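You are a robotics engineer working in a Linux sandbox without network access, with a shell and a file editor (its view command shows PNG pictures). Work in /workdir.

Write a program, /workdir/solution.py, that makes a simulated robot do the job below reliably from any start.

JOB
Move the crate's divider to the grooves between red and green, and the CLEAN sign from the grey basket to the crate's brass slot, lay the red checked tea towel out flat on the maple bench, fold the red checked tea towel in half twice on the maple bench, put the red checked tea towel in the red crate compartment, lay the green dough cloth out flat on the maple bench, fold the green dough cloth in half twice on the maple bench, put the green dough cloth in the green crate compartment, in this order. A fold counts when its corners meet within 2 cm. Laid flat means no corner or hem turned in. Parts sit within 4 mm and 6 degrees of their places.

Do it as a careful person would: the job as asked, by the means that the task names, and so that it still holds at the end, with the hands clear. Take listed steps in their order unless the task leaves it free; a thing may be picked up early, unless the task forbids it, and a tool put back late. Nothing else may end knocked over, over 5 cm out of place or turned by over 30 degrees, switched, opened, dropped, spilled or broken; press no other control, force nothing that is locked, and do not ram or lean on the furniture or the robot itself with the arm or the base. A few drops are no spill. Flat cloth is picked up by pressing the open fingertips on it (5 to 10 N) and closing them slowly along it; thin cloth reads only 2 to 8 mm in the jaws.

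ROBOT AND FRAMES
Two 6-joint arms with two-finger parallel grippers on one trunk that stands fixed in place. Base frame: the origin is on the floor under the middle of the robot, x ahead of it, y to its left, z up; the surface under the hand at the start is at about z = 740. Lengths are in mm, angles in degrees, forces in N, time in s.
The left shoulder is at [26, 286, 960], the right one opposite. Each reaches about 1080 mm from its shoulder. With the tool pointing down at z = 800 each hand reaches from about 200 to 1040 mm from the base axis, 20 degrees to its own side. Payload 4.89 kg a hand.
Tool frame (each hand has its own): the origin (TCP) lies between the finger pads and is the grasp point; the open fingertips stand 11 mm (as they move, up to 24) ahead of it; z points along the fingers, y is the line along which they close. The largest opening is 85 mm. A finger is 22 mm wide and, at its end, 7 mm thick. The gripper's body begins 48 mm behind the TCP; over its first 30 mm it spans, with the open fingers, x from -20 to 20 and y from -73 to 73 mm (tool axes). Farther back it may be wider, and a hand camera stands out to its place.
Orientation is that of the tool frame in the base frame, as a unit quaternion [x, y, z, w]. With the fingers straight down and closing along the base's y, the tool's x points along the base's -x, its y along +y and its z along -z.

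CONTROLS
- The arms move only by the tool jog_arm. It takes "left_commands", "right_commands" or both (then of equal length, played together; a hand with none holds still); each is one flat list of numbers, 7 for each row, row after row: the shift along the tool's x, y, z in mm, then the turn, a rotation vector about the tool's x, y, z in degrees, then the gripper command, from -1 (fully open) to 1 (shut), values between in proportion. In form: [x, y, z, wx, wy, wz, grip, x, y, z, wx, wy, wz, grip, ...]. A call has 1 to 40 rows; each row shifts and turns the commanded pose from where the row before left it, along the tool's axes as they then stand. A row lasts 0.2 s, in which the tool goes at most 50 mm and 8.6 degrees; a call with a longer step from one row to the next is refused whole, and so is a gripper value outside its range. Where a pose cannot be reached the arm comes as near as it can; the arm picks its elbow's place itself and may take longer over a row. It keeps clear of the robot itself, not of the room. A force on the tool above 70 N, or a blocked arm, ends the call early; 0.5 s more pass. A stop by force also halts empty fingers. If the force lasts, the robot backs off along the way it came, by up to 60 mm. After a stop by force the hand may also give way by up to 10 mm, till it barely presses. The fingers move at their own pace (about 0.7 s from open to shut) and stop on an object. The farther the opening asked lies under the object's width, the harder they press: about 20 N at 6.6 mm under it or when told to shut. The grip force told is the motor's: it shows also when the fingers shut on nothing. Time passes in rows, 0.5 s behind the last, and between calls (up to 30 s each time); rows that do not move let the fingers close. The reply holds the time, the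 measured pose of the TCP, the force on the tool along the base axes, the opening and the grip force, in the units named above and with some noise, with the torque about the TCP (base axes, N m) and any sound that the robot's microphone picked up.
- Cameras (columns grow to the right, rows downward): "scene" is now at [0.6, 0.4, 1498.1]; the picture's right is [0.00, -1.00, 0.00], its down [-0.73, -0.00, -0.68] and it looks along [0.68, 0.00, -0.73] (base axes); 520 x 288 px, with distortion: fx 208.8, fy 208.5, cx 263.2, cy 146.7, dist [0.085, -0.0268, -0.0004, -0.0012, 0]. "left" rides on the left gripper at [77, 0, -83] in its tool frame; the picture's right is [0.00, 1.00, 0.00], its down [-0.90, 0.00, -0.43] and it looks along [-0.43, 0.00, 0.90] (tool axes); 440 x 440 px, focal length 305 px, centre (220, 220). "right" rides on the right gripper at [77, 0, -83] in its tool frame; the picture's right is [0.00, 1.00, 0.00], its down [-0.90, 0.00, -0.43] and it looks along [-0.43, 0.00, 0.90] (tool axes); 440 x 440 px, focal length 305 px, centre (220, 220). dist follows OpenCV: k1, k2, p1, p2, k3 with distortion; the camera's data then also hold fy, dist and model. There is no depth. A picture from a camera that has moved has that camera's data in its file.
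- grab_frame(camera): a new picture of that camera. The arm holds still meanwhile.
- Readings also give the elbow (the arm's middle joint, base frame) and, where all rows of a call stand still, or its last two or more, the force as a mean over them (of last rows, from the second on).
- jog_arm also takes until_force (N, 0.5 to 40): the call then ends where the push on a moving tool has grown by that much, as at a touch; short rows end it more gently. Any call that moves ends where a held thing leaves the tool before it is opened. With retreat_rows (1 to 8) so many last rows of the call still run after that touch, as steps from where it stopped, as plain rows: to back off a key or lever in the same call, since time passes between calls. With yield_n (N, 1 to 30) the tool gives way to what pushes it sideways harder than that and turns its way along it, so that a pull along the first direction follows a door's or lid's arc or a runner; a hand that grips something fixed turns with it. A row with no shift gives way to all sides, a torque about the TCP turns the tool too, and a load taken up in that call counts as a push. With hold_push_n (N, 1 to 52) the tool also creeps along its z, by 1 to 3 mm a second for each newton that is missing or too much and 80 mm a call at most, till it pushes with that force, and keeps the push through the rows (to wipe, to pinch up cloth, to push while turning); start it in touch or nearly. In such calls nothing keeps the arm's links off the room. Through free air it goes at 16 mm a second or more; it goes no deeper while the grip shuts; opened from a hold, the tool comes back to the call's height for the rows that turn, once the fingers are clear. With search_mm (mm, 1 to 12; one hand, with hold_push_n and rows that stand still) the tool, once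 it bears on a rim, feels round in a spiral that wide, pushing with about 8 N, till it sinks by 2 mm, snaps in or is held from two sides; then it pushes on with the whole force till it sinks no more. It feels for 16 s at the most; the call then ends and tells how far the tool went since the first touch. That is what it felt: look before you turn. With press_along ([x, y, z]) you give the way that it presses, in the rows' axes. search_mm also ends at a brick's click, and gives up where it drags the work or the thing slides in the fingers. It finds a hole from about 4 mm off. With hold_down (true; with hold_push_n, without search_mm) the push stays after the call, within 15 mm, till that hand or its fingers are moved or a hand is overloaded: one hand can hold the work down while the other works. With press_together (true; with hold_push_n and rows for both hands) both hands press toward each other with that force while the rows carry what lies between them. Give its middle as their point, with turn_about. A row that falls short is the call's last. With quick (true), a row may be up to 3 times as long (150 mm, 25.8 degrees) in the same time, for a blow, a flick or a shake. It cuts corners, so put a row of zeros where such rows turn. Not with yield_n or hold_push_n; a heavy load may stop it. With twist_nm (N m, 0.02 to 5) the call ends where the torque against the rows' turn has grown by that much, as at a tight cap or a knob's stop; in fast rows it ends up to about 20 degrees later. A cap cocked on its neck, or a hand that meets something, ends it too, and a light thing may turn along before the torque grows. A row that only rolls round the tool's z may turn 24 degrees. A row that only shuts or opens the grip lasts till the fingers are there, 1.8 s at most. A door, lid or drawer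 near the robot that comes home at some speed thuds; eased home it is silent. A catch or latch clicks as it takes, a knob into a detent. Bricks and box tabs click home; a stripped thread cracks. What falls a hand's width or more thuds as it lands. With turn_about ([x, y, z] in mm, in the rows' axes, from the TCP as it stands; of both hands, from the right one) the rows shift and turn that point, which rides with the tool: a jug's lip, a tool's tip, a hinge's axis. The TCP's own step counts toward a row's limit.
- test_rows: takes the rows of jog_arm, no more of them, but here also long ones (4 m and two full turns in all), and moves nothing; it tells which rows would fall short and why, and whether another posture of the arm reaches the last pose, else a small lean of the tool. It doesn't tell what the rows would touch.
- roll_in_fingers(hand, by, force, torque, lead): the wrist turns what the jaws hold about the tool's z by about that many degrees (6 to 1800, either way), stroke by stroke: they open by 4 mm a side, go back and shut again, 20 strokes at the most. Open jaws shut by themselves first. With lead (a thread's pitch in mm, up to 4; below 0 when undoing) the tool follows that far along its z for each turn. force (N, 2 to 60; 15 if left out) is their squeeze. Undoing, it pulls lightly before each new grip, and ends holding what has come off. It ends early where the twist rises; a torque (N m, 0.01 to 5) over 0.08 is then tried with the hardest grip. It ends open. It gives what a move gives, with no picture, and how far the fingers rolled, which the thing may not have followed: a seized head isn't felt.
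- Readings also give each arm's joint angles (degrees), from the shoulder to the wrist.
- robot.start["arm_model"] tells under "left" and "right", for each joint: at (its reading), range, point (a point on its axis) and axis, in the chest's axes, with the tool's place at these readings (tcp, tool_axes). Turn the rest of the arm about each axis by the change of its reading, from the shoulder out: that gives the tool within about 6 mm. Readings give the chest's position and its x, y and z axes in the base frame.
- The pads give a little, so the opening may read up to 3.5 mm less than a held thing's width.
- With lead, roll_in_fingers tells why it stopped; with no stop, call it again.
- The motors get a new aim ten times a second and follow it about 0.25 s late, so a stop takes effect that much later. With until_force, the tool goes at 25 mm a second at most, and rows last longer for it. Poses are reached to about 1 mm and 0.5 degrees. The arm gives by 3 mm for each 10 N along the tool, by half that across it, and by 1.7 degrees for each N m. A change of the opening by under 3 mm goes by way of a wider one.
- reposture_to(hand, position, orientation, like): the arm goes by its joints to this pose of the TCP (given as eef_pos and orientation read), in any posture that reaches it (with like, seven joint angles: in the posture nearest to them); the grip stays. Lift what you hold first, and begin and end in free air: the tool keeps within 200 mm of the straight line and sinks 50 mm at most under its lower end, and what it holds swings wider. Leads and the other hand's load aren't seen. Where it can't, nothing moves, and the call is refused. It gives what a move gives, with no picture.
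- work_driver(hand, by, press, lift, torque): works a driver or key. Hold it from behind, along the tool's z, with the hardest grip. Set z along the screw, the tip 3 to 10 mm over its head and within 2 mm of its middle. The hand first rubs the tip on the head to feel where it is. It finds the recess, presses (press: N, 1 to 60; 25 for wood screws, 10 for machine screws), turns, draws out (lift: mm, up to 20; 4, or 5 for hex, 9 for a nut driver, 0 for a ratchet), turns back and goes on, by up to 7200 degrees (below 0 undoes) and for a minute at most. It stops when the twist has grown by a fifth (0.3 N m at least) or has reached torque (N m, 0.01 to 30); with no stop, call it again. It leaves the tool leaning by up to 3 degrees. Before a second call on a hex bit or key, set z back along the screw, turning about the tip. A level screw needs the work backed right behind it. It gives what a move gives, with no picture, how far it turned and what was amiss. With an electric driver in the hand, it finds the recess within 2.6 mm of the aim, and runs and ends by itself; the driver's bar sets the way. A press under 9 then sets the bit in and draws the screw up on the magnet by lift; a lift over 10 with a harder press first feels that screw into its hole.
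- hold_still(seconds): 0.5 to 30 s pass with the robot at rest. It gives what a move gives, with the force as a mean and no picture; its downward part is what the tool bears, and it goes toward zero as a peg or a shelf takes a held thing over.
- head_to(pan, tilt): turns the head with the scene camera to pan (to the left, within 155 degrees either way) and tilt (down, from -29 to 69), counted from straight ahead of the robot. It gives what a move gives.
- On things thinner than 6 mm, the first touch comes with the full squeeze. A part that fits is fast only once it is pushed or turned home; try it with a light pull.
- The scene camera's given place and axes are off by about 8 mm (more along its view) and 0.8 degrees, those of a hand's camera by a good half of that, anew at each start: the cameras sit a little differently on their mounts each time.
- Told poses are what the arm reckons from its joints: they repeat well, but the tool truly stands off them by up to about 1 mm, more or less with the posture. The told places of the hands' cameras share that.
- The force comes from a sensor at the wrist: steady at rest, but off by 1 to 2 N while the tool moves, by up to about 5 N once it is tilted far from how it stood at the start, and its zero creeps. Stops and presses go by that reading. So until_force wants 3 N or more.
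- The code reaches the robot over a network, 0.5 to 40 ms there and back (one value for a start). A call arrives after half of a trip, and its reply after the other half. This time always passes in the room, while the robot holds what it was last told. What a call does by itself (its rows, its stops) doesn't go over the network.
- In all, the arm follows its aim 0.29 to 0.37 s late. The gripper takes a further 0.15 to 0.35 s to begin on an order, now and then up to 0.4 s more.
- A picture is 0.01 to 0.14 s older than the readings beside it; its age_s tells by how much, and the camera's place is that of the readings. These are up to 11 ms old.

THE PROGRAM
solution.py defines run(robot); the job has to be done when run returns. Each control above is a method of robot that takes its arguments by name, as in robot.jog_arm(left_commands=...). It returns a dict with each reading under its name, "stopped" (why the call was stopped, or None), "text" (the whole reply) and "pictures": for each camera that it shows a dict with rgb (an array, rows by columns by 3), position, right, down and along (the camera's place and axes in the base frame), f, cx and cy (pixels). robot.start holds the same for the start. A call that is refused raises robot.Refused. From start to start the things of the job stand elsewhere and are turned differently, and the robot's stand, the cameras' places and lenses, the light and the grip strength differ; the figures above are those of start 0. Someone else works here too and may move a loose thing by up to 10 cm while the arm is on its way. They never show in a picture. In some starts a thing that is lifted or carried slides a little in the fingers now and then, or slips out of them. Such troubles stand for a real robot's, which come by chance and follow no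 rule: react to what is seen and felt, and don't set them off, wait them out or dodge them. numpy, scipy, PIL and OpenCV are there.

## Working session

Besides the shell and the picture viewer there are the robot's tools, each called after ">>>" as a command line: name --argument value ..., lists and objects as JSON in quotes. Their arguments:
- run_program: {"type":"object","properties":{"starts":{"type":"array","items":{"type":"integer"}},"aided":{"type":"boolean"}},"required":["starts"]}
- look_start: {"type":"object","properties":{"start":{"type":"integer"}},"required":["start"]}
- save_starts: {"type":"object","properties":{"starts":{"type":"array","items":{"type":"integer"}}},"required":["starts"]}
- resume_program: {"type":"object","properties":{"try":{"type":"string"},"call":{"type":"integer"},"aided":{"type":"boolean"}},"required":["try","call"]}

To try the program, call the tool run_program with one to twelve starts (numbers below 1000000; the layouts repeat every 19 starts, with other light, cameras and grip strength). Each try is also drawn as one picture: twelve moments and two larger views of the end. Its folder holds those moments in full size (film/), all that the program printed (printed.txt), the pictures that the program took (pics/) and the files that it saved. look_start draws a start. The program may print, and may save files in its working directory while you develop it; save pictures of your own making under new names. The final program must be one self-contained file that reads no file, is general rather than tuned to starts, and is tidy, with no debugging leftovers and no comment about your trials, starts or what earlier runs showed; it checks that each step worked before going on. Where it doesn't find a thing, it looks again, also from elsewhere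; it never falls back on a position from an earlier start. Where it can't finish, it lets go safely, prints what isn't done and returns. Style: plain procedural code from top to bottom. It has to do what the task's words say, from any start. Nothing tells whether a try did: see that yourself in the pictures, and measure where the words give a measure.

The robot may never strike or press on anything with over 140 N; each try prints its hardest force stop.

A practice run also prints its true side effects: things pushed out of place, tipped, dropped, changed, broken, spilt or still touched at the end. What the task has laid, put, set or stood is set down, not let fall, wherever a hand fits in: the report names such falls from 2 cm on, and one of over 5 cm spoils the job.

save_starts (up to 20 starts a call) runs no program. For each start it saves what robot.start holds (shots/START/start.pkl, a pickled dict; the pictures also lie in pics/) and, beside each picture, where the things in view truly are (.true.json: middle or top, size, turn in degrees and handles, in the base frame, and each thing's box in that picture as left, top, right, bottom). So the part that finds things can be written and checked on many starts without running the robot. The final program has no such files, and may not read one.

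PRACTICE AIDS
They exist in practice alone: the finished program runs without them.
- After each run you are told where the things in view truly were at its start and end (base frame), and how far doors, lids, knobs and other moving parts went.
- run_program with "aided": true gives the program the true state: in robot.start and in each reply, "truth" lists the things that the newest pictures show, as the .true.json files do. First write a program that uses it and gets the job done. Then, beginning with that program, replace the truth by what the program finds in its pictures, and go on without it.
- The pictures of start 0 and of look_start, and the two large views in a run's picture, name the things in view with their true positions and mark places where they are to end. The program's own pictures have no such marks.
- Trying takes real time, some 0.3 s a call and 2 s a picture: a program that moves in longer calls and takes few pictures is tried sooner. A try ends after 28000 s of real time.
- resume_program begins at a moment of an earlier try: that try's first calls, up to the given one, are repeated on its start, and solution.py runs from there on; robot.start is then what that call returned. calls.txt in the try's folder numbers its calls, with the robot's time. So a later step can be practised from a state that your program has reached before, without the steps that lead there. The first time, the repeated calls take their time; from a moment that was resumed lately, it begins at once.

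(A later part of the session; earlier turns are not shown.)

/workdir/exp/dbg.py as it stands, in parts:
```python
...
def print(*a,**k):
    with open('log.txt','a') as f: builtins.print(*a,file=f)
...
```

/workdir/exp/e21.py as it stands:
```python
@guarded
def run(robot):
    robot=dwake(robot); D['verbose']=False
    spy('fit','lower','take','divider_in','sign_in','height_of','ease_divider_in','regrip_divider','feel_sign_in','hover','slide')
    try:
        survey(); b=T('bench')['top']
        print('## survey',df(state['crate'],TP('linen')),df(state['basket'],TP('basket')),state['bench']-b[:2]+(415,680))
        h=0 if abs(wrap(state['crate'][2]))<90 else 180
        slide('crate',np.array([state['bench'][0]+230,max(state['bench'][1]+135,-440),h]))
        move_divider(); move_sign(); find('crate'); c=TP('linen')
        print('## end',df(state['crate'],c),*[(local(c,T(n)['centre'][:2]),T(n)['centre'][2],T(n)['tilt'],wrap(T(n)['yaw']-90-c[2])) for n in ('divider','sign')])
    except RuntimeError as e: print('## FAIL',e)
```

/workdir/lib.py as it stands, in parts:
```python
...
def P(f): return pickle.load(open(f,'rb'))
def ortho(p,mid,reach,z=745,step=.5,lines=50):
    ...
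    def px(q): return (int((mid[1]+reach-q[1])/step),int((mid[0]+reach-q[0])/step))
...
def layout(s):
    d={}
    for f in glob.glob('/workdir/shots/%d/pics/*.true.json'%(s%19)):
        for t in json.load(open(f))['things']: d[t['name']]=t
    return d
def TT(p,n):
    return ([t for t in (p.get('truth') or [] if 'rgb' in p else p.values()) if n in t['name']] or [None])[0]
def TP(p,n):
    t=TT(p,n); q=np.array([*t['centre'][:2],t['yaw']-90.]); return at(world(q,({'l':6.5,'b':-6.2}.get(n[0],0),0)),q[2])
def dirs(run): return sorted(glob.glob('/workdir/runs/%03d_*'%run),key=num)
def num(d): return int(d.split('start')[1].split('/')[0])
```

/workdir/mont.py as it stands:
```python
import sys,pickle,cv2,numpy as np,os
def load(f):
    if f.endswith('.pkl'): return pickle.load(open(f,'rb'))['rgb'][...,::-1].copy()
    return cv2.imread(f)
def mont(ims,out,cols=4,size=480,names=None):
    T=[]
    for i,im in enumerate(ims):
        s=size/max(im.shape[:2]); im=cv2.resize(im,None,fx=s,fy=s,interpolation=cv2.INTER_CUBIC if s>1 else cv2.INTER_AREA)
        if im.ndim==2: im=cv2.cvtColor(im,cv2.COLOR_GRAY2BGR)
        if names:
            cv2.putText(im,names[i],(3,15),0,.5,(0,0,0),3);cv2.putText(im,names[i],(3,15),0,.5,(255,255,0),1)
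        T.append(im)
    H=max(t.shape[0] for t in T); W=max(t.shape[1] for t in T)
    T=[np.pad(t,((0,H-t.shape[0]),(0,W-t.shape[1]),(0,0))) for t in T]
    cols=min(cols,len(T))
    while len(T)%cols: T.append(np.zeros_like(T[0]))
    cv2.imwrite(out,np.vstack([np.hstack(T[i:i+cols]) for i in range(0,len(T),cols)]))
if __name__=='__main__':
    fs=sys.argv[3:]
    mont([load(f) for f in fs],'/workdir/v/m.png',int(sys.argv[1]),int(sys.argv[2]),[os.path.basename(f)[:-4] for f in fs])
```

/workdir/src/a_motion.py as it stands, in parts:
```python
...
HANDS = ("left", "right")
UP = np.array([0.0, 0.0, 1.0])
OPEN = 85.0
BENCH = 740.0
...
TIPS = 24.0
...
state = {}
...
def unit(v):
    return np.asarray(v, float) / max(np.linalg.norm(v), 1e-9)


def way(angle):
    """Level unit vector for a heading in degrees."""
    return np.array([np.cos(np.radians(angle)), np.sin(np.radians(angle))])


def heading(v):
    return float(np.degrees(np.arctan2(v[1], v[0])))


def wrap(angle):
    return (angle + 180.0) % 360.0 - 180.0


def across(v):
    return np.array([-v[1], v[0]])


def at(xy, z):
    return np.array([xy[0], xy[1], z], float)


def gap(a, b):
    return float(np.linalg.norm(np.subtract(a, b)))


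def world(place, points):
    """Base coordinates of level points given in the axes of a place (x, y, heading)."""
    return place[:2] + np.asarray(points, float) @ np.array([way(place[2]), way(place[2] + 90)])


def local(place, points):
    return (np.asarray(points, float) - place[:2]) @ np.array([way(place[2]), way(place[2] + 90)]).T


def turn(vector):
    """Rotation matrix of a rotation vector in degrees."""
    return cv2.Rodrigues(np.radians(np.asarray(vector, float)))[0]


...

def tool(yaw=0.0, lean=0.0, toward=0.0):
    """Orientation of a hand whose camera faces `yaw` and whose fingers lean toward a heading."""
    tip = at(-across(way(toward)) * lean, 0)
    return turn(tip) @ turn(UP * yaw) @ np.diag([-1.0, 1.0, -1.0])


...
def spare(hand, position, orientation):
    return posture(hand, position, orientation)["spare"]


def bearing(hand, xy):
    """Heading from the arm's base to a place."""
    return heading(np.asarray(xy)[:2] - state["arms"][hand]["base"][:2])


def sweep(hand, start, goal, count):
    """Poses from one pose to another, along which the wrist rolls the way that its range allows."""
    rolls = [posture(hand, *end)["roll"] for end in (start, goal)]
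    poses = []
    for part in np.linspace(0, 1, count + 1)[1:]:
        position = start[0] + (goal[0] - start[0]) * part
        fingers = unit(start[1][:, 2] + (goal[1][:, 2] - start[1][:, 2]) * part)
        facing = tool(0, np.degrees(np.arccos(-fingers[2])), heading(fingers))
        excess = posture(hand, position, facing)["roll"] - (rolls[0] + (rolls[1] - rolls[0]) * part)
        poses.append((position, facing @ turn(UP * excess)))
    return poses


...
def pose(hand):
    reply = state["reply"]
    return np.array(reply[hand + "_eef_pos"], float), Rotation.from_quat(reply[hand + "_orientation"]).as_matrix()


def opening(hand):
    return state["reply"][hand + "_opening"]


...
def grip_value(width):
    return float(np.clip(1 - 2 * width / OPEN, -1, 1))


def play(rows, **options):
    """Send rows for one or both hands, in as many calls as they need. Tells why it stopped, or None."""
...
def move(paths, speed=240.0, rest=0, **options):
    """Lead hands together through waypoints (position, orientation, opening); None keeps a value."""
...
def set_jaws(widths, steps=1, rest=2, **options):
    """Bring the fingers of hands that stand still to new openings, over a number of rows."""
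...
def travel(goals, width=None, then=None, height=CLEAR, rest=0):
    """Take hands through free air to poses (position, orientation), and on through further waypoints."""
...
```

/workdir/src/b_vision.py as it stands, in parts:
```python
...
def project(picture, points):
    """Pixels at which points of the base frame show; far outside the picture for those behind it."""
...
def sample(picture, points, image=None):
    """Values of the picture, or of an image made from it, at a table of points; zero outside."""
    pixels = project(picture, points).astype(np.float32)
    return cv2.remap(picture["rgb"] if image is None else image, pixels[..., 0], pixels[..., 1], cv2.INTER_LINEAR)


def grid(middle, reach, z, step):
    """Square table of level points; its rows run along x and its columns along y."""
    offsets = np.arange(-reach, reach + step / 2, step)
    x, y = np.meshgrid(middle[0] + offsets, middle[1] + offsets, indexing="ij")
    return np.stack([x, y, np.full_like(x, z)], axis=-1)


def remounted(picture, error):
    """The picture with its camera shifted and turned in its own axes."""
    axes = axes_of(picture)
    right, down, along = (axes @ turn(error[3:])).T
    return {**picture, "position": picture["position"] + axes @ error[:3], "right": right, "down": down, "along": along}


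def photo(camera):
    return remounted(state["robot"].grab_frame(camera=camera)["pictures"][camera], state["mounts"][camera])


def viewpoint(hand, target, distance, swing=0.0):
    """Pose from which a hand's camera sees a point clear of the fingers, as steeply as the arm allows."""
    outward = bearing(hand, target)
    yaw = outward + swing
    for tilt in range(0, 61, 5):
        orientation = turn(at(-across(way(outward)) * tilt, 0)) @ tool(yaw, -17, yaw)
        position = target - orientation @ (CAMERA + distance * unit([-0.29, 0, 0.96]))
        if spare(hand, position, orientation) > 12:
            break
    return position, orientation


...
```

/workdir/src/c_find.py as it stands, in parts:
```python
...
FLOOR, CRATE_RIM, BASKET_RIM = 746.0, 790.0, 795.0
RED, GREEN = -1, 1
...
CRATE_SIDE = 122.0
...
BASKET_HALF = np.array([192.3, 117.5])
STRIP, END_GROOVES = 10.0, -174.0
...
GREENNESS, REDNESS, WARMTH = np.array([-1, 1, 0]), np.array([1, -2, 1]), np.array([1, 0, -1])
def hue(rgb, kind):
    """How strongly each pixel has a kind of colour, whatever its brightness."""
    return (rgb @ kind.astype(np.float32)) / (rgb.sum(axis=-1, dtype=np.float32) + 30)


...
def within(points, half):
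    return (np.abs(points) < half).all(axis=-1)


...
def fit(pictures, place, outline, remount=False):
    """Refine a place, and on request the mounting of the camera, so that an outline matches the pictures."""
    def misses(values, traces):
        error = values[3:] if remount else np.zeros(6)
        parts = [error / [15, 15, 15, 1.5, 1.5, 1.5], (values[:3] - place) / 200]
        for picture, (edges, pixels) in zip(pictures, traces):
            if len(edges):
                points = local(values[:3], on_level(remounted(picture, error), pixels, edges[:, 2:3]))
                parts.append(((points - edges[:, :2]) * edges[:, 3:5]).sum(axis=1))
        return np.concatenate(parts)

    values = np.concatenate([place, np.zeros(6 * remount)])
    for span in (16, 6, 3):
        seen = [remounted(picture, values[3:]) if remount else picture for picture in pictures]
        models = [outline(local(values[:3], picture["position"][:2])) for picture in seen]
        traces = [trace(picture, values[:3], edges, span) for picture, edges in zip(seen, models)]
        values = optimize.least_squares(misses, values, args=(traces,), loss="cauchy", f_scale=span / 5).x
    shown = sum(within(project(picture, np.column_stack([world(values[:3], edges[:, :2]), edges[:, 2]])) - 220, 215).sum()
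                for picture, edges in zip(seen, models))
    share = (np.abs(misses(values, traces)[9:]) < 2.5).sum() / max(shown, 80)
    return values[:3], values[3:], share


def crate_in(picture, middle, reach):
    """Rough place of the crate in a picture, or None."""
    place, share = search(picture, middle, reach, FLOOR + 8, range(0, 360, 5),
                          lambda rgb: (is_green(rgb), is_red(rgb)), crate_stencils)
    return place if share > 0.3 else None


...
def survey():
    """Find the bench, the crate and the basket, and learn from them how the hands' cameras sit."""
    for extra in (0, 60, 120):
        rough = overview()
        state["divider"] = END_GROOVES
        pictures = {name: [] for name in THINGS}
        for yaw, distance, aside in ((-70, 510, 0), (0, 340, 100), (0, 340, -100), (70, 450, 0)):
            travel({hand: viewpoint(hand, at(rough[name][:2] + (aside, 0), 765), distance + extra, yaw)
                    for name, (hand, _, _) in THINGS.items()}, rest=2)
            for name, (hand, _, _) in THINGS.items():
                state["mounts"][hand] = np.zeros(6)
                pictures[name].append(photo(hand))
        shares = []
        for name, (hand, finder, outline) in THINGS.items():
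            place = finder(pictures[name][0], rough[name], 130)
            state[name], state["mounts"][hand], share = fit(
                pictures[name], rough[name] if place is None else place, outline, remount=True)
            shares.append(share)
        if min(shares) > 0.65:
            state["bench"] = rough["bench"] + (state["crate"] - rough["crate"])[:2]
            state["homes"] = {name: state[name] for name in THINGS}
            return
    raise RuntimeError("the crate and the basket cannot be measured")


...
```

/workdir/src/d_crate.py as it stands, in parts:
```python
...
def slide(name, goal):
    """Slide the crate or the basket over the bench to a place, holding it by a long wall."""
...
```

View /workdir/v/m.png

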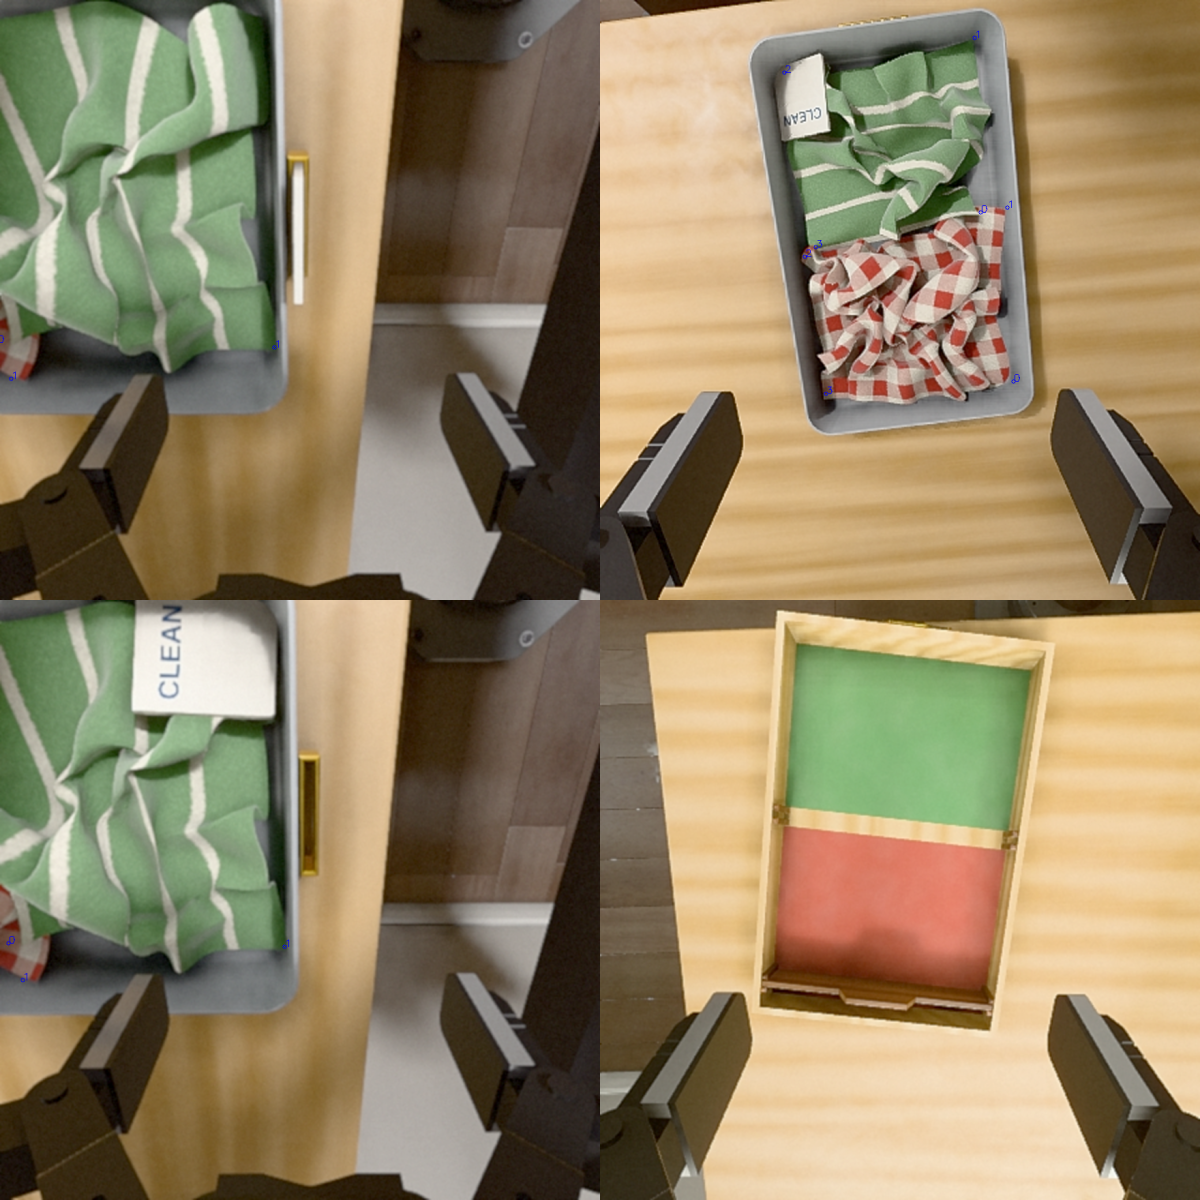

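```bash
cd /workdir
sed -i 's/\[0\]+230/[0]+255/' exp/e21.py
cat > t3.py <<'E'
exec(open('lib.py').read())
def df(a,b): return np.array([*local(b,a[:2]),wrap(a[2]-b[2])])
state['divider']=END_GROOVES
rng=np.random.default_rng(0)
for d in dirs(33):
    y=layout(num(d)); c=TP(y,'linen')
    R=[P(f) for f in sorted(glob.glob(d+'/p*right.pkl'))[:4]]
    c0=crate_in(R[0],c,130); out=[]
    for k in range(4):
        e,m,sh=fit(R,c0+(k>0)*rng.uniform(-1,1,3)*(6,6,2),crate_edges,True); out.append(round(sh,2))
        if k==0: print(num(d),df(c0,c),df(e,c),m,end=' ')
    print(*out)
E
python3 t3.py
python3 - <<'E'
s=open('/workdir/src/c_find.py').read()
s=s.replace("parts = [error / [15, 15, 15, 1.5, 1.5, 1.5], (values[:3] - place) / 200]","parts = [error / [15, 15, 15, 1.5, 1.5, 1.5] * span / 3, (values[:3] - place) / 200]")
s=s.replace("for span in (16, 6, 3):","for span in (24, 14, 6, 3):")
open('/workdir/src/c_find.py','w').write(s)
E
python3 t3.py
```

```text
21 [-10.1   1.   -2. ] [ 0.3 -1.1 -0.3] [ 0.8 -2.7 -1.2  0.9 -0.  -0.6] 0.99 0.99 0.99 0.99
23 [4.3 3.6 0. ] [ 0.5 -1.2 -0.1] [ 1.4 -3.  -5.5  0.2  0.   0. ] 1.0 1.0 1.0 1.0
28 [-3.8 -4.2  3. ] [ 1.  -0.1  0.6] [ 1.8 -0.6 -4.7  0.1  0.3 -0.4] 0.98 0.98 0.98 0.98
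31 [-9.7 -3.   1. ] [1.7 0.  0.4] [ -0.5   1.8 -12.8   0.5   0.   -0.1] 0.97 0.97 0.97 0.97
34 [16.1 -0.8  0. ] [13.2  3.9 -0.1] [ 22.6 -17.8  -8.8  -2.1  -2.9  -0.7] 0.6 0.98 0.6 0.6
37 [5.6 0.6 1. ] [ 0.2 -0.1 -0.3] [ 3.3 -1.5 -4.4 -0.  -0.1 -0.1] 0.98 0.98 0.98 0.98
21 [-10.1   1.   -2. ] [ 0.3 -1.1 -0.3] [ 0.8 -2.7 -1.2  0.9 -0.  -0.6] 0.99 0.99 0.99 0.99
23 [4.3 3.6 0. ] [ 0.5 -1.2 -0.1] [ 1.4 -3.  -5.5  0.2  0.   0. ] 1.0 1.0 1.0 1.0
28 [-3.8 -4.2  3. ] [ 1.  -0.1  0.6] [ 1.8 -0.6 -4.7  0.1  0.3 -0.4] 0.98 0.98 0.98 0.98
31 [-9.7 -3.   1. ] [1.7 0.  0.4] [ -0.5   1.8 -12.8   0.5   0.   -0.1] 0.97 0.97 0.97 0.97
34 [16.1 -0.8  0. ] [ 2.   0.3 -0.3] [ -8.   -4.7 -14.3   0.4   0.4   0.2] 0.98 0.98 0.98 0.98
37 [5.6 0.6 1. ] [ 0.2 -0.1 -0.3] [ 3.3 -1.5 -4.4 -0.  -0.1 -0.1] 0.98 0.98 0.98 0.98
```

```bash
cd /workdir && sed -i 's/min(shares) > 0.65/min(shares) > 0.8/' src/c_find.py
cat > t3.py <<'E'
exec(open('lib.py').read())
ims=[]
for d in dirs(27)[:11]:
    for f in sorted(glob.glob(d+'/p*right.pkl')):
        p=P(f); t=TT(p,'towel')
        if t and p['poses']['right'][0][2]>1070 and t['lies_open']>.9 and p['poses']['right'][0][2]<1100:
            im,_=ortho(p,t['centre'],270,742,1.5,0); ims.append(im); break
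mont(ims,'v/m.png',4,360)
E
python3 t3.py
```

```text
(no output)
```

View /workdir/v/m.png

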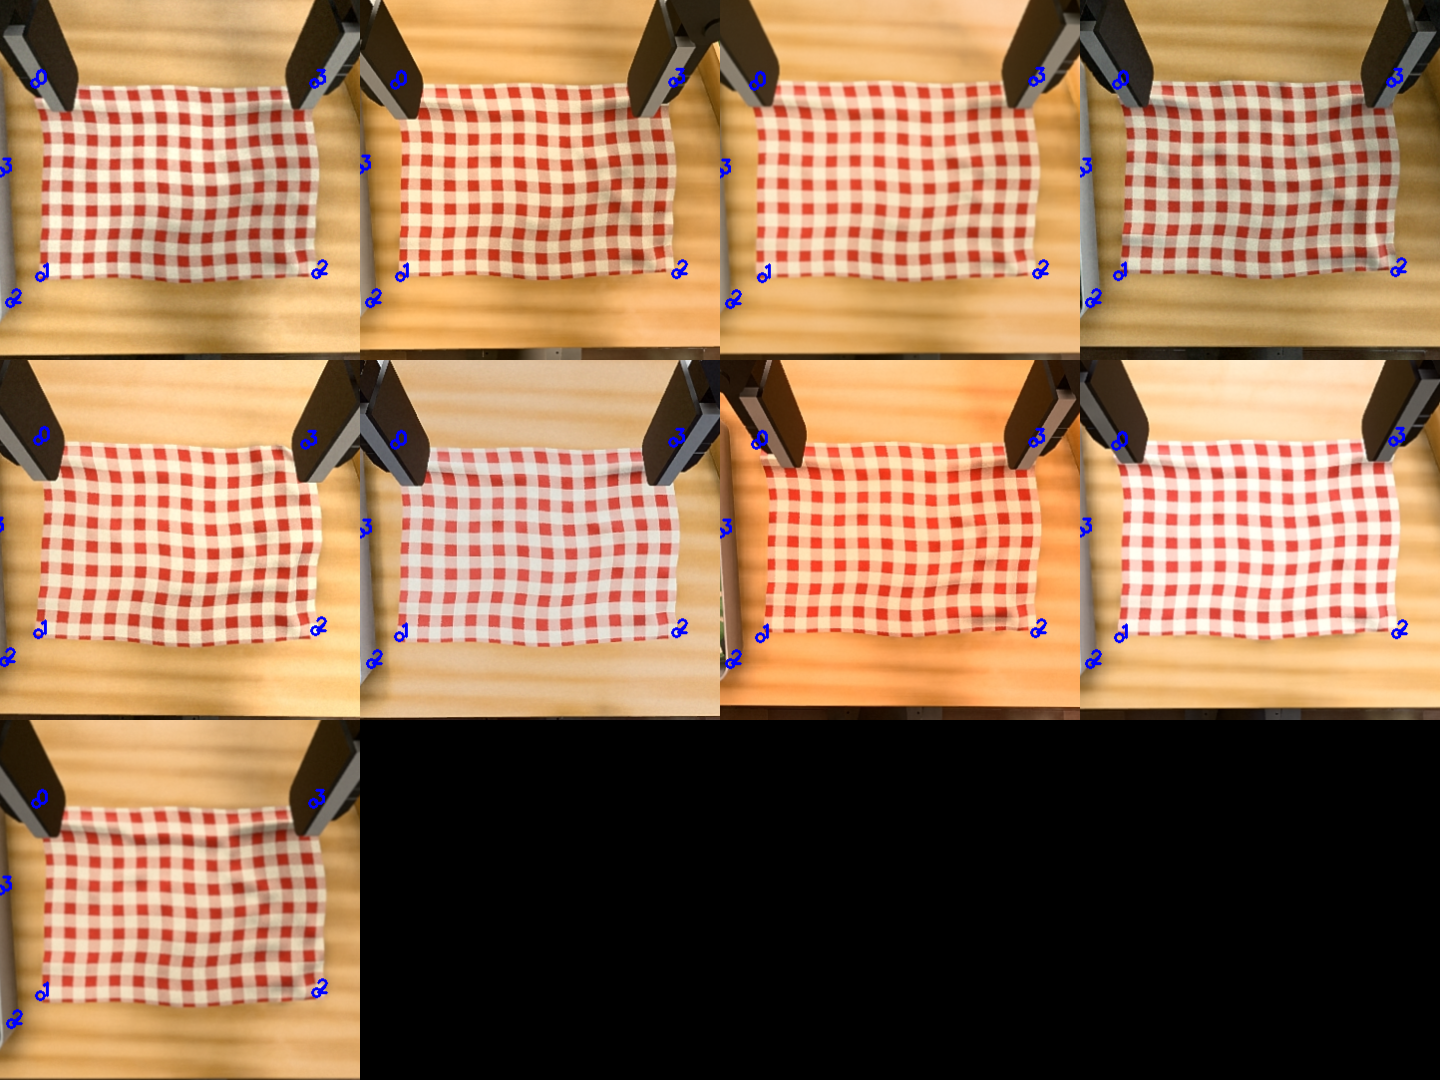

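```bash
cd /workdir && cat > src/e_see.py <<'E'


# ---------------------------------------------------------------- seeing the cloths

TOWEL = {"name": "tea towel", "size": (420.0, 298.0), "side": RED, "test": is_red, "unlike_wood": np.array([0, -1, 1])}
DOUGH_CLOTH = {"name": "dough cloth", "size": (280.0, 280.0), "side": GREEN, "test": is_green,
               "unlike_wood": np.array([-1, 0.4, 0.6])}
CELL = 1.5


def grown(mask, mm):
    return ndimage.distance_transform_edt(~mask) * CELL <= mm


def shrunk(mask, mm):
    return ndimage.distance_transform_edt(mask) * CELL > mm


def largest(mask):
    labels, count = ndimage.label(mask)
    return labels == 1 + np.bincount(labels.ravel())[1:].argmax() if count else mask


def behind(picture, table, name):
    """Which points of a table the crate or the basket hides from the camera."""
    half = {"crate": (212, CRATE_SIDE + 12), "basket": BASKET_HALF + (12, 5)}[name]
    eye = picture["position"]
    parts = np.linspace(0, (BASKET_RIM - BENCH) / (eye[2] - BENCH), 3)
    return np.any([within(local(state[name], (table + (eye - table) * part)[..., :2]), half) for part in parts], axis=0)


def outline_in(picture, cloth, middle, z=BENCH + 4):
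    """Outline of a cloth that lies on the bench, counterclockwise, or None."""
    table = grid(middle, 420, z, CELL)
    rgb = cv2.GaussianBlur(sample(picture, table), (0, 0), 0.8)
    free = ~behind(picture, table, "crate") & ~behind(picture, table, "basket")
    free &= (rgb.max(axis=-1) > 30) & (table[..., 0] > state["bench"][0] - 5)
    dyed = ndimage.binary_opening(cloth["test"](rgb) & free, iterations=2)
    if dyed.sum() * CELL ** 2 < 1500:
        return None
    core = largest(shrunk(grown(dyed, 24), 24))
    near = grown(core, 28)
    ring = grown(core, 55) & ~near & free
    value = hue(rgb, cloth["unlike_wood"])
    ring &= value < np.percentile(value[ring], 92)
    wood = cv2.GaussianBlur(value * ring, (0, 0), 25) / (cv2.GaussianBlur(ring.astype(np.float32), (0, 0), 25) + 1e-6)
    mask = (value > (wood + np.percentile(value[core], 30)) / 2) & near & free | dyed
    mask = largest(ndimage.binary_opening(ndimage.binary_fill_holes(mask), iterations=2))
    cells = cv2.findContours(mask.astype(np.uint8), cv2.RETR_EXTERNAL, cv2.CHAIN_APPROX_NONE)[0][0][:, 0]
    return table[cells[:, 1], cells[:, 0], :2]
E
cat > t3.py <<'E'
exec(open('lib.py').read())
import time
ims=[]; y=layout(0); state.update(crate=TP(y,'linen'),basket=TP(y,'basket'),bench=np.array(y['maple bench']['top'][:2])-(415,680))
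for i,d in enumerate(dirs(27)[:11]):
    c=[]
    for f in sorted(glob.glob(d+'/p*right.pkl')):
        p=P(f); t=TT(p,'towel')
        if t and p['poses']['right'][0][2]>950 and p['open']['right']>80: c.append(p)
    for p in ([c[i%len(c)]] if i not in (7,8) else c[:4:2]):
        t=TT(p,'towel'); im,px=ortho(p,t['centre'],250,742,1.4,0); t0=time.time(); o=outline_in(p,TOWEL,t['centre'])
        cv2.polylines(im,[np.array([px(q) for q in o])],True,(0,120,0),1); ims.append(im)
print(time.time()-t0, cv2.contourArea(o.astype(np.float32),True))
mont(ims[:12],'v/m.png',4,360)
E
python3 t3.py
```

```text
0.2212214469909668 98845.875
```

View /workdir/v/m.png

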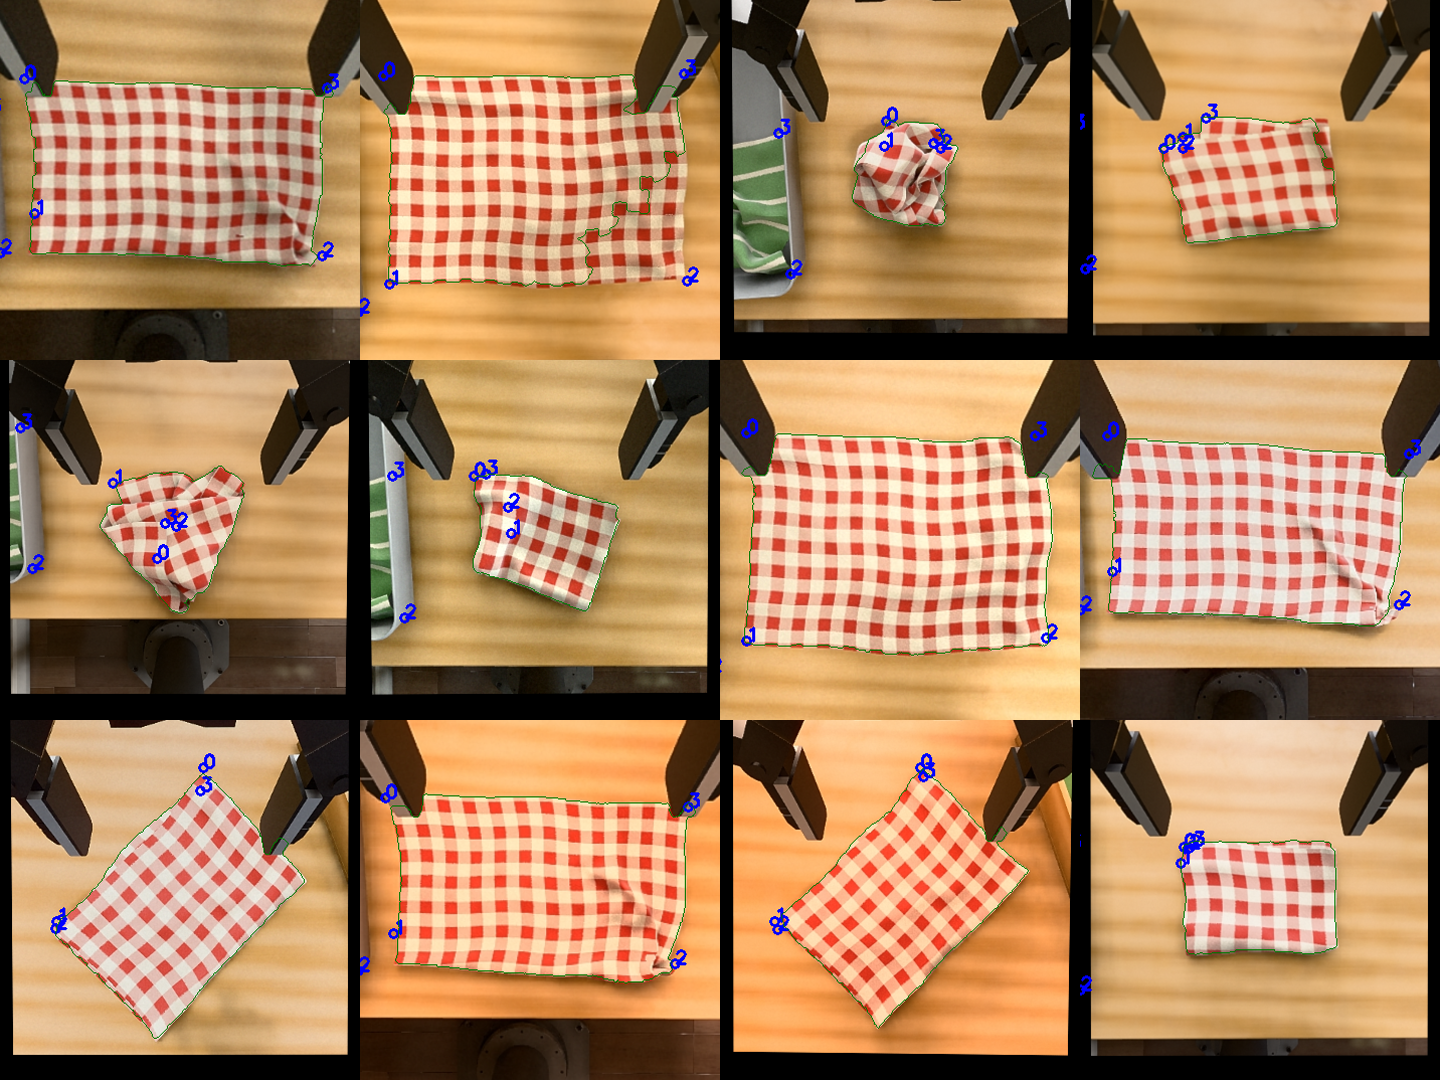

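```bash
cd /workdir && cat > t4.py <<'E'
exec(open('lib.py').read())
ims=[]
for i,d in enumerate(dirs(27)[:11]):
    if i not in(1,3,8): continue
    c=[]
    for f in sorted(glob.glob(d+'/p*right.pkl')):
        p=P(f); t=TT(p,'towel')
        if t and p['poses']['right'][0][2]>950 and p['open']['right']>80: c.append(p)
    p=c[i%len(c)]; t=TT(p,'towel'); rgb=sample(p,grid(t['centre'],250,742,1.4))[::-1,::-1]; rgb=cv2.GaussianBlur(rgb,(0,0),.8)
    for k in ([1,-2,1],[0,-1,1],[.4,-1.4,1],[-.3,-.7,1]):
        v=hue(rgb,np.array(k)); lo,hi=np.percentile(v[100:300],[2,90]); ims.append(np.dstack([np.clip((v-lo)/(hi-lo)*255,0,255).astype(np.uint8)]*3))
mont(ims,'v/m.png',4,340)
E
python3 t4.py
```

```text
(no output)
```

View /workdir/v/m.png

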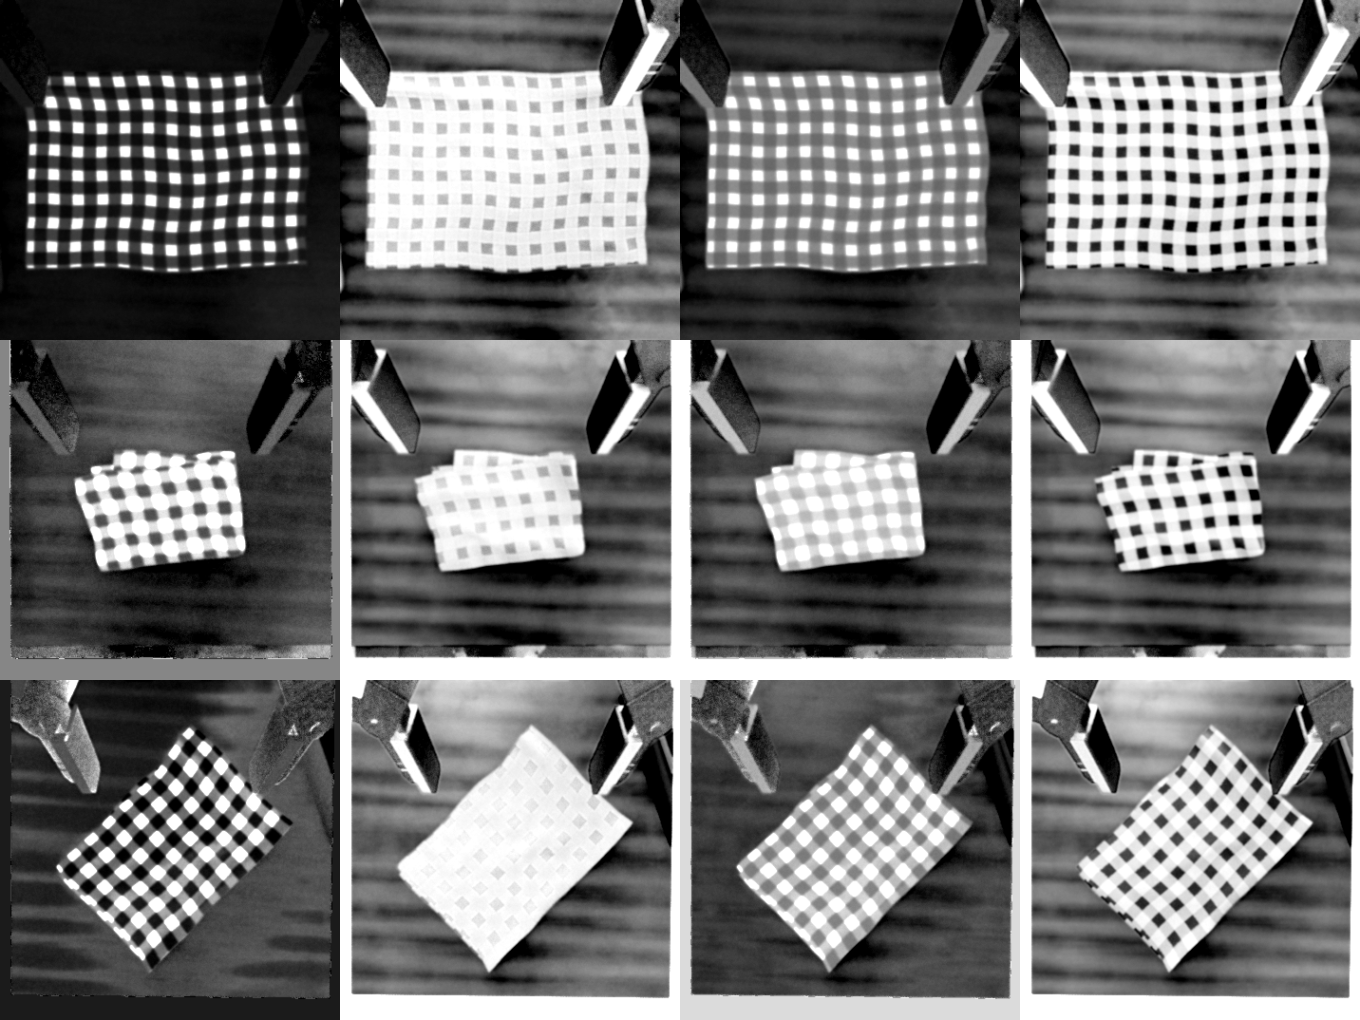

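```bash
cd /workdir && python3 - <<'E'
s=open('src/e_see.py').read()
a=s.index('TOWEL ='); b=s.index('CELL =')
s=s[:a]+'''TOWEL = {"name": "tea towel", "size": (420.0, 298.0), "side": RED,
         "dye": REDNESS, "depth": 0.16, "unlike_wood": np.array([0.2, -1.2, 1])}
DOUGH_CLOTH = {"name": "dough cloth", "size": (280.0, 280.0), "side": GREEN,
               "dye": GREENNESS, "depth": 0.01, "unlike_wood": np.array([-1, 0.4, 0.6])}
'''+s[b:]
s=s.replace('''    dyed = ndimage.binary_opening(cloth["test"](rgb) & free, iterations=2)
''','''    dyed = dyed_like(rgb, cloth) & free
''')
s=s.replace('''def behind(''','''def dyed_like(rgb, cloth):
    return ndimage.binary_opening(hue(rgb, cloth["dye"]) > cloth["depth"], iterations=2)


def behind(''')
s+='''

def see(cloth, distance):
    """Outline of a cloth on the bench, from a view that shows all of it; None if it is not there."""
    middle = state["cloth"]
    for swing in (0, 0, 25, -25):
        travel({"left": (at((560, state["work"][1] + 360), 1020), tool(-45)),
                "right": viewpoint("right", at(middle, BENCH), distance, swing - bearing("right", middle))}, OPEN, rest=2)
        picture = photo("right")
        outline = outline_in(picture, cloth, middle)
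        middle = state["work"] if outline is None else (outline.min(axis=0) + outline.max(axis=0)) / 2
        if outline is not None:
            pixels = project(picture, np.column_stack([outline, np.full(len(outline), BENCH)]))
            if (within(pixels - (220, 140), (214, 135)) | within(pixels - (220, 300), (110, 100))).all():
                break
        distance = min(distance + 90, 600)
    state["cloth"] = middle
    return outline


def area(outline):
    return cv2.contourArea(outline.astype(np.float32))


def corners_of(outline):
    """The outline's four outermost corners: near right, far right, far left, near left."""
    angle = (cv2.minAreaRect(outline.astype(np.float32))[2] + 45) % 90 - 45
    corners = []
    for diagonal in angle + np.array([-135, -45, 45, 135]):
        tip = outline[(outline @ way(diagonal)).argmax()]
        around = outline[np.linalg.norm(outline - tip, axis=1) < 14]
        corners.append(sum(side * (around @ side).max() for side in (way(diagonal - 45), way(diagonal + 45))))
    return np.array(corners)
'''
open('src/e_see.py','w').write(s)
s=open('src/a_motion.py').read()
s=s.replace('''def tool(yaw=0.0, lean=0.0, toward=0.0):
    """Orientation of a hand whose camera faces `yaw` and whose fingers lean toward a heading."""
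    tip = at(-across(way(toward)) * lean, 0)
    return turn(tip) @ turn(UP * yaw)''','''def leaning(lean, toward):
    """Rotation that leans downward fingers toward a heading."""
    return turn(at(way(toward - 90) * lean, 0))


def tool(yaw=0.0, lean=0.0):
    """Orientation of a hand whose camera faces a heading and whose fingers lean the same way."""
    return leaning(lean, yaw) @ turn(UP * yaw)''')
s=s.replace("facing = tool(0, np.degrees(np.arccos(-fingers[2])), heading(fingers))","facing = leaning(np.degrees(np.arccos(min(-fingers[2], 1))), heading(fingers)) @ tool()")
open('src/a_motion.py','w').write(s)
s=open('src/b_vision.py').read()
s=s.replace("turn(at(-across(way(outward)) * tilt, 0)) @ tool(yaw, -17, yaw)","leaning(tilt, outward) @ tool(yaw, -17)")
open('src/b_vision.py','w').write(s)
E
cat > src/f_cloth.py <<'E'


# ---------------------------------------------------------------- handling the cloths
# Grips are {hand: (place of the fingertips, orientation)}.

def tips_ahead(width):
    return np.interp(width, [0, 30, 50, 70, 85], [TIPS, 23.7, 21, 16.3, 10.7])


def reaching(hand, tips, orientation, toward):
    """The orientation, leant toward a heading as far as the arm needs to bring its fingertips to a point."""
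    for lean in range(0, 46, 3):
        facing = leaning(lean, toward) @ orientation
        if spare(hand, tips - facing[:, 2] * TIPS, facing) > 0:
            return facing
    return orientation


def pair(first, second):
    """Grips of both hands on two points, with the jaws closing across the line between them."""
    splay = np.clip((170 - gap(first, second)) / 5.5, 0, 15)
    flips = [(0, 0), (0, 180), (180, 0)] if gap(first, second) > 235 else [(0, 0)]
    options = []
    for points, flip in itertools.product(((first, second), (second, first)), flips):
        yaws = wrap(heading(points[1] - points[0]) + np.array([0, 180]) + flip)
        grips = {hand: (point, tool(yaw, splay)) for hand, point, yaw in zip(HANDS, points, yaws)}
        ease = min(spare(hand, at(point, 800), facing) for hand, (point, facing) in grips.items())
        options.append((min(ease, 0) * 10 + (points[0] - points[1]) @ (-0.3, 1) - np.abs(yaws).sum() / 10 - any(flip), grips))
    return max(options, key=lambda option: option[0])[1]


def middle_of(grips):
    return np.mean([point for point, _ in grips.values()], axis=0)


def moved(grips, middle, spin=0.0, widen=0.0):
    """The grips about another middle, turned and drawn apart."""
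    twist, old = turn(UP * spin), middle_of(grips)
    return {hand: (middle + twist[:2, :2] @ (point - old + unit(point - old) * widen / 2), twist @ facing)
            for hand, (point, facing) in grips.items()}


def over(grips, lay, ahead, height, lean=0.0, width=None):
    """Waypoint with the fingertips some way ahead of the grips along a heading, at a height over the bench."""
    step = {}
    for hand, (point, facing) in grips.items():
        tips = at(point + way(lay) * ahead, BENCH + height)
        facing = reaching(hand, tips, leaning(lean, lay) @ facing, bearing(hand, tips))
        step[hand] = (tips - facing[:, 2] * TIPS, facing, width)
    return step


def follow(steps, speed, **options):
    """Lead hands through waypoints, and on to the last of them if cloth slips from a hand on the way."""
    for _ in range(3):
        if not move({hand: [step[hand] for step in steps] for hand in steps[0]}, speed, **options):
            break
        steps = steps[-1:]


def holds(grips):
    return all(opening(hand) > 0.8 for hand in grips)


def settle_on(grips, width, surface=BENCH):
    """Bring open fingertips down to just over a cloth."""
    travel({hand: (at(point, surface + 8) - facing[:, 2] * tips_ahead(width), facing)
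            for hand, (point, facing) in grips.items()}, width)


def gather(hands, width, push, pace):
    """Press the fingertips on a cloth and close them along it to an opening, by `pace` mm a row."""
    starts, wait = {hand: state["width"][hand] for hand in hands}, 6
    for _ in range(5):
        count = max(1, round((max(starts.values()) - width) / pace))
        rows = {hand: [[0.15 * (-1) ** index, 0, 0, 0, 0, 0, grip_value(w)] for index, w in
                       enumerate([start] * wait + [*np.linspace(start, width, count + 1)[1:]] + [width] * 3)]
                for hand, start in starts.items()}
        if not play(rows, hold_push_n=push):
            break
        starts, wait = {hand: max(opening(hand), width) for hand in hands}, 0
    state["width"].update({hand: width for hand in hands})


def pinch(grips, width=38, surface=BENCH):
    """Pinch up a ridge of one layer with each hand. Tells whether all of them hold cloth."""
    settle_on(grips, width, surface)
    gather(grips, 0, 7, 6)
    if not holds(grips):
        set_jaws({hand: width for hand in grips}, rest=0)
        return False
    return True


def pinch_through(grips):
    """Ruck up both layers of a folded cloth, then take the ruck at its foot."""
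    settle_on(grips, OPEN, BENCH + 5)
    gather(grips, 22, 4.2, 4.5)
    follow([over(grips, 0, 0, 14), *(over(grips, 0, 0, z, 0, 62) for z in (15, 14, 15, 3))], 100)
    gather(grips, 0, 4.2, 4.5)


def basket_grips(picture, cloth):
    """Grips on the two corners of a cloth that lie toward the basket's middle, or None."""
    basket = state["basket"]
    spots = grid((0, 0), 200, 0, CELL)[..., :2]
    rgb = sample(picture, np.dstack([world(basket, spots), np.full(spots.shape[:2], FLOOR + 12)]))
    own, other = (dyed_like(rgb, each) & within(spots, BASKET_HALF - 8)
                  for each in (cloth, TOWEL if cloth is DOUGH_CLOTH else DOUGH_CLOTH))
    if own.sum() * CELL ** 2 < 1500:
        return None
    body = shrunk(grown(own, 30), 30 - cloth["border"])
    fit_for = (cv2.blur(body.astype(np.float32), (13, 33)) > 0.85) & within(spots, BASKET_HALF - (57, 27))
    if other.sum() * CELL ** 2 > 1500:
        fit_for &= ~grown(other, 40)
    if not fit_for.any():
        return None
    inward = -np.sign(spots[own][:, 0].mean())
    points = [world(basket, spots[fit_for][(spots[fit_for] @ (0.5 * inward, side)).argmax()]) for side in (-1, 1)]
    grips = {hand: (point, reaching(hand, at(point, BASKET_RIM), tool(yaw), yaw))
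             for hand, point, yaw in zip(HANDS, points, (basket[2] + 90, basket[2] - 90))}
    return grips if points[0][1] - points[1][1] > 140 else {"left": grips["left"]}


def lay_out(grips, cloth, lay):
    """Lift a cloth by an edge, draw the edge taut and drag the cloth down on the bench along a heading."""
    length, drop = cloth["size"][0] - 28, cloth["size"][1] - 28
    line = grips["left"][0] - grips["right"][0] if len(grips) == 2 else np.array([0, length])
    spin, end = wrap(90 - heading(line)), state["work"] + way(lay) * (drop / 2 - 14)
    start, goal = end - way(lay) * (drop + 10), moved(grips, end, spin)
    follow([over(grips, lay, 0, 0.45 * drop + 50),
            over(moved(grips, 0.6 * middle_of(grips) + 0.4 * start, spin / 2), lay, 0, drop + 60),
            over(goal, lay, -drop - 10, drop + 40)], 180, rest=3)
    slack = length - np.linalg.norm(line)
    if slack > 20 and holds(grips):
        step = over(moved(goal, end, 0, slack), lay, -drop - 10, drop + 40)
        move({hand: [step[hand]] for hand in grips}, speed=15, until_force=3.5)
        tips = [pose(hand)[0] + pose(hand)[1][:, 2] * TIPS for hand in HANDS]
        goal = moved(goal, end, 0, gap(*tips) - np.linalg.norm(line) - 10)
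    follow([over(goal, lay, *step) for step in ((-drop - 10, drop + 30), (-drop, drop - 14), (-30, 46), (5, 31), (0, 8))], 150)
    set_jaws({hand: 60 for hand in grips}, rest=0)
    state["cloth"] = state["work"]


def make_room():
    """Slide the crate to the right and the basket to the left, so that a cloth can be spread between them."""
    near, right = state["bench"]
    x, y = max(near + 230, 560), 380.0
    while spare("right", at((x + 45, y - 90), BASKET_RIM + TIPS), tool(90)) < 5:
        y -= 10
    aside = max(right + 135, min(-440, y - 750))
    slide("crate", np.array([max(near + 255, 580), aside, 180 * round(state["crate"][2] / 180)]))
    slide("basket", np.array([x, max(y, aside + 735), 180]))
    state["work"] = state["cloth"] = np.array([max(near + 200, 590), (state["crate"][1] + state["basket"][1]) / 2 + 6])
E
sed -i 's/"depth": 0.16,/"depth": 0.16, "border": 14,/; s/"depth": 0.01,/"depth": 0.01, "border": 0,/' src/e_see.py
cat > t3.py <<'E'
exec(open('lib.py').read())
ims=[]
for d in dirs(33)+dirs(32)[1:2]+dirs(32)[3:4]:
    fs=sorted(glob.glob(d+'/p*left.pkl')); last=P(sorted(glob.glob(d+'/p*.pkl'))[-1]); p=P(fs[-1] if num(d)!=31 else fs[4]); state.update(last['state']); p=remounted(p,state['mounts']['left'])
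    state['basket']=TP(p,'basket'); im,px=ortho(p,state['basket'],220,758,1.2,0)
    for c in (TOWEL,DOUGH_CLOTH):
        g=basket_grips(p,c); print(num(d),[local(state['basket'],q) for q,R in g.values()],end=' ')
        for q,R in g.values(): cv2.circle(im,px(q),8,(255,0,255),2)
    print(); ims.append(im)
mont(ims,'v/m.png',4,360)
E
python3 t3.py
```

```text
21 [array([-20., -89.]), array([-39.5,  86.5])] 21 [array([ 44.5, -75.5]), array([34., 88.])] 
23 [array([-20., -89.]), array([-48.5,  89.5])] 23 [array([ 44.5, -74. ]), array([22. , 89.5])] 
28 [array([-23., -89.]), array([-42.5,  88. ])] 28 [array([ 38.5, -72.5]), array([31. , 89.5])] 
31 [array([-21.5, -89. ]), array([-39.5,  89.5])] 31 [array([ 40., -74.]), array([43. , 89.5])] 
34 [array([-21.5, -89. ]), array([-39.5,  86.5])] 34 [array([ 40. , -72.5]), array([34., 88.])] 
37 [array([-23., -89.]), array([-41. ,  89.5])] 37 [array([ 55., -89.]), array([34. , 89.5])] 
22 [array([-23. , -72.5]), array([-39.5,  89.5])] 22 [array([ 56.5, -89. ]), array([44.5, 89.5])] 
27 [array([-21.5, -89. ]), array([-38. ,  89.5])] 27 [array([ 41.5, -72.5]), array([35.5, 88. ])] 
```

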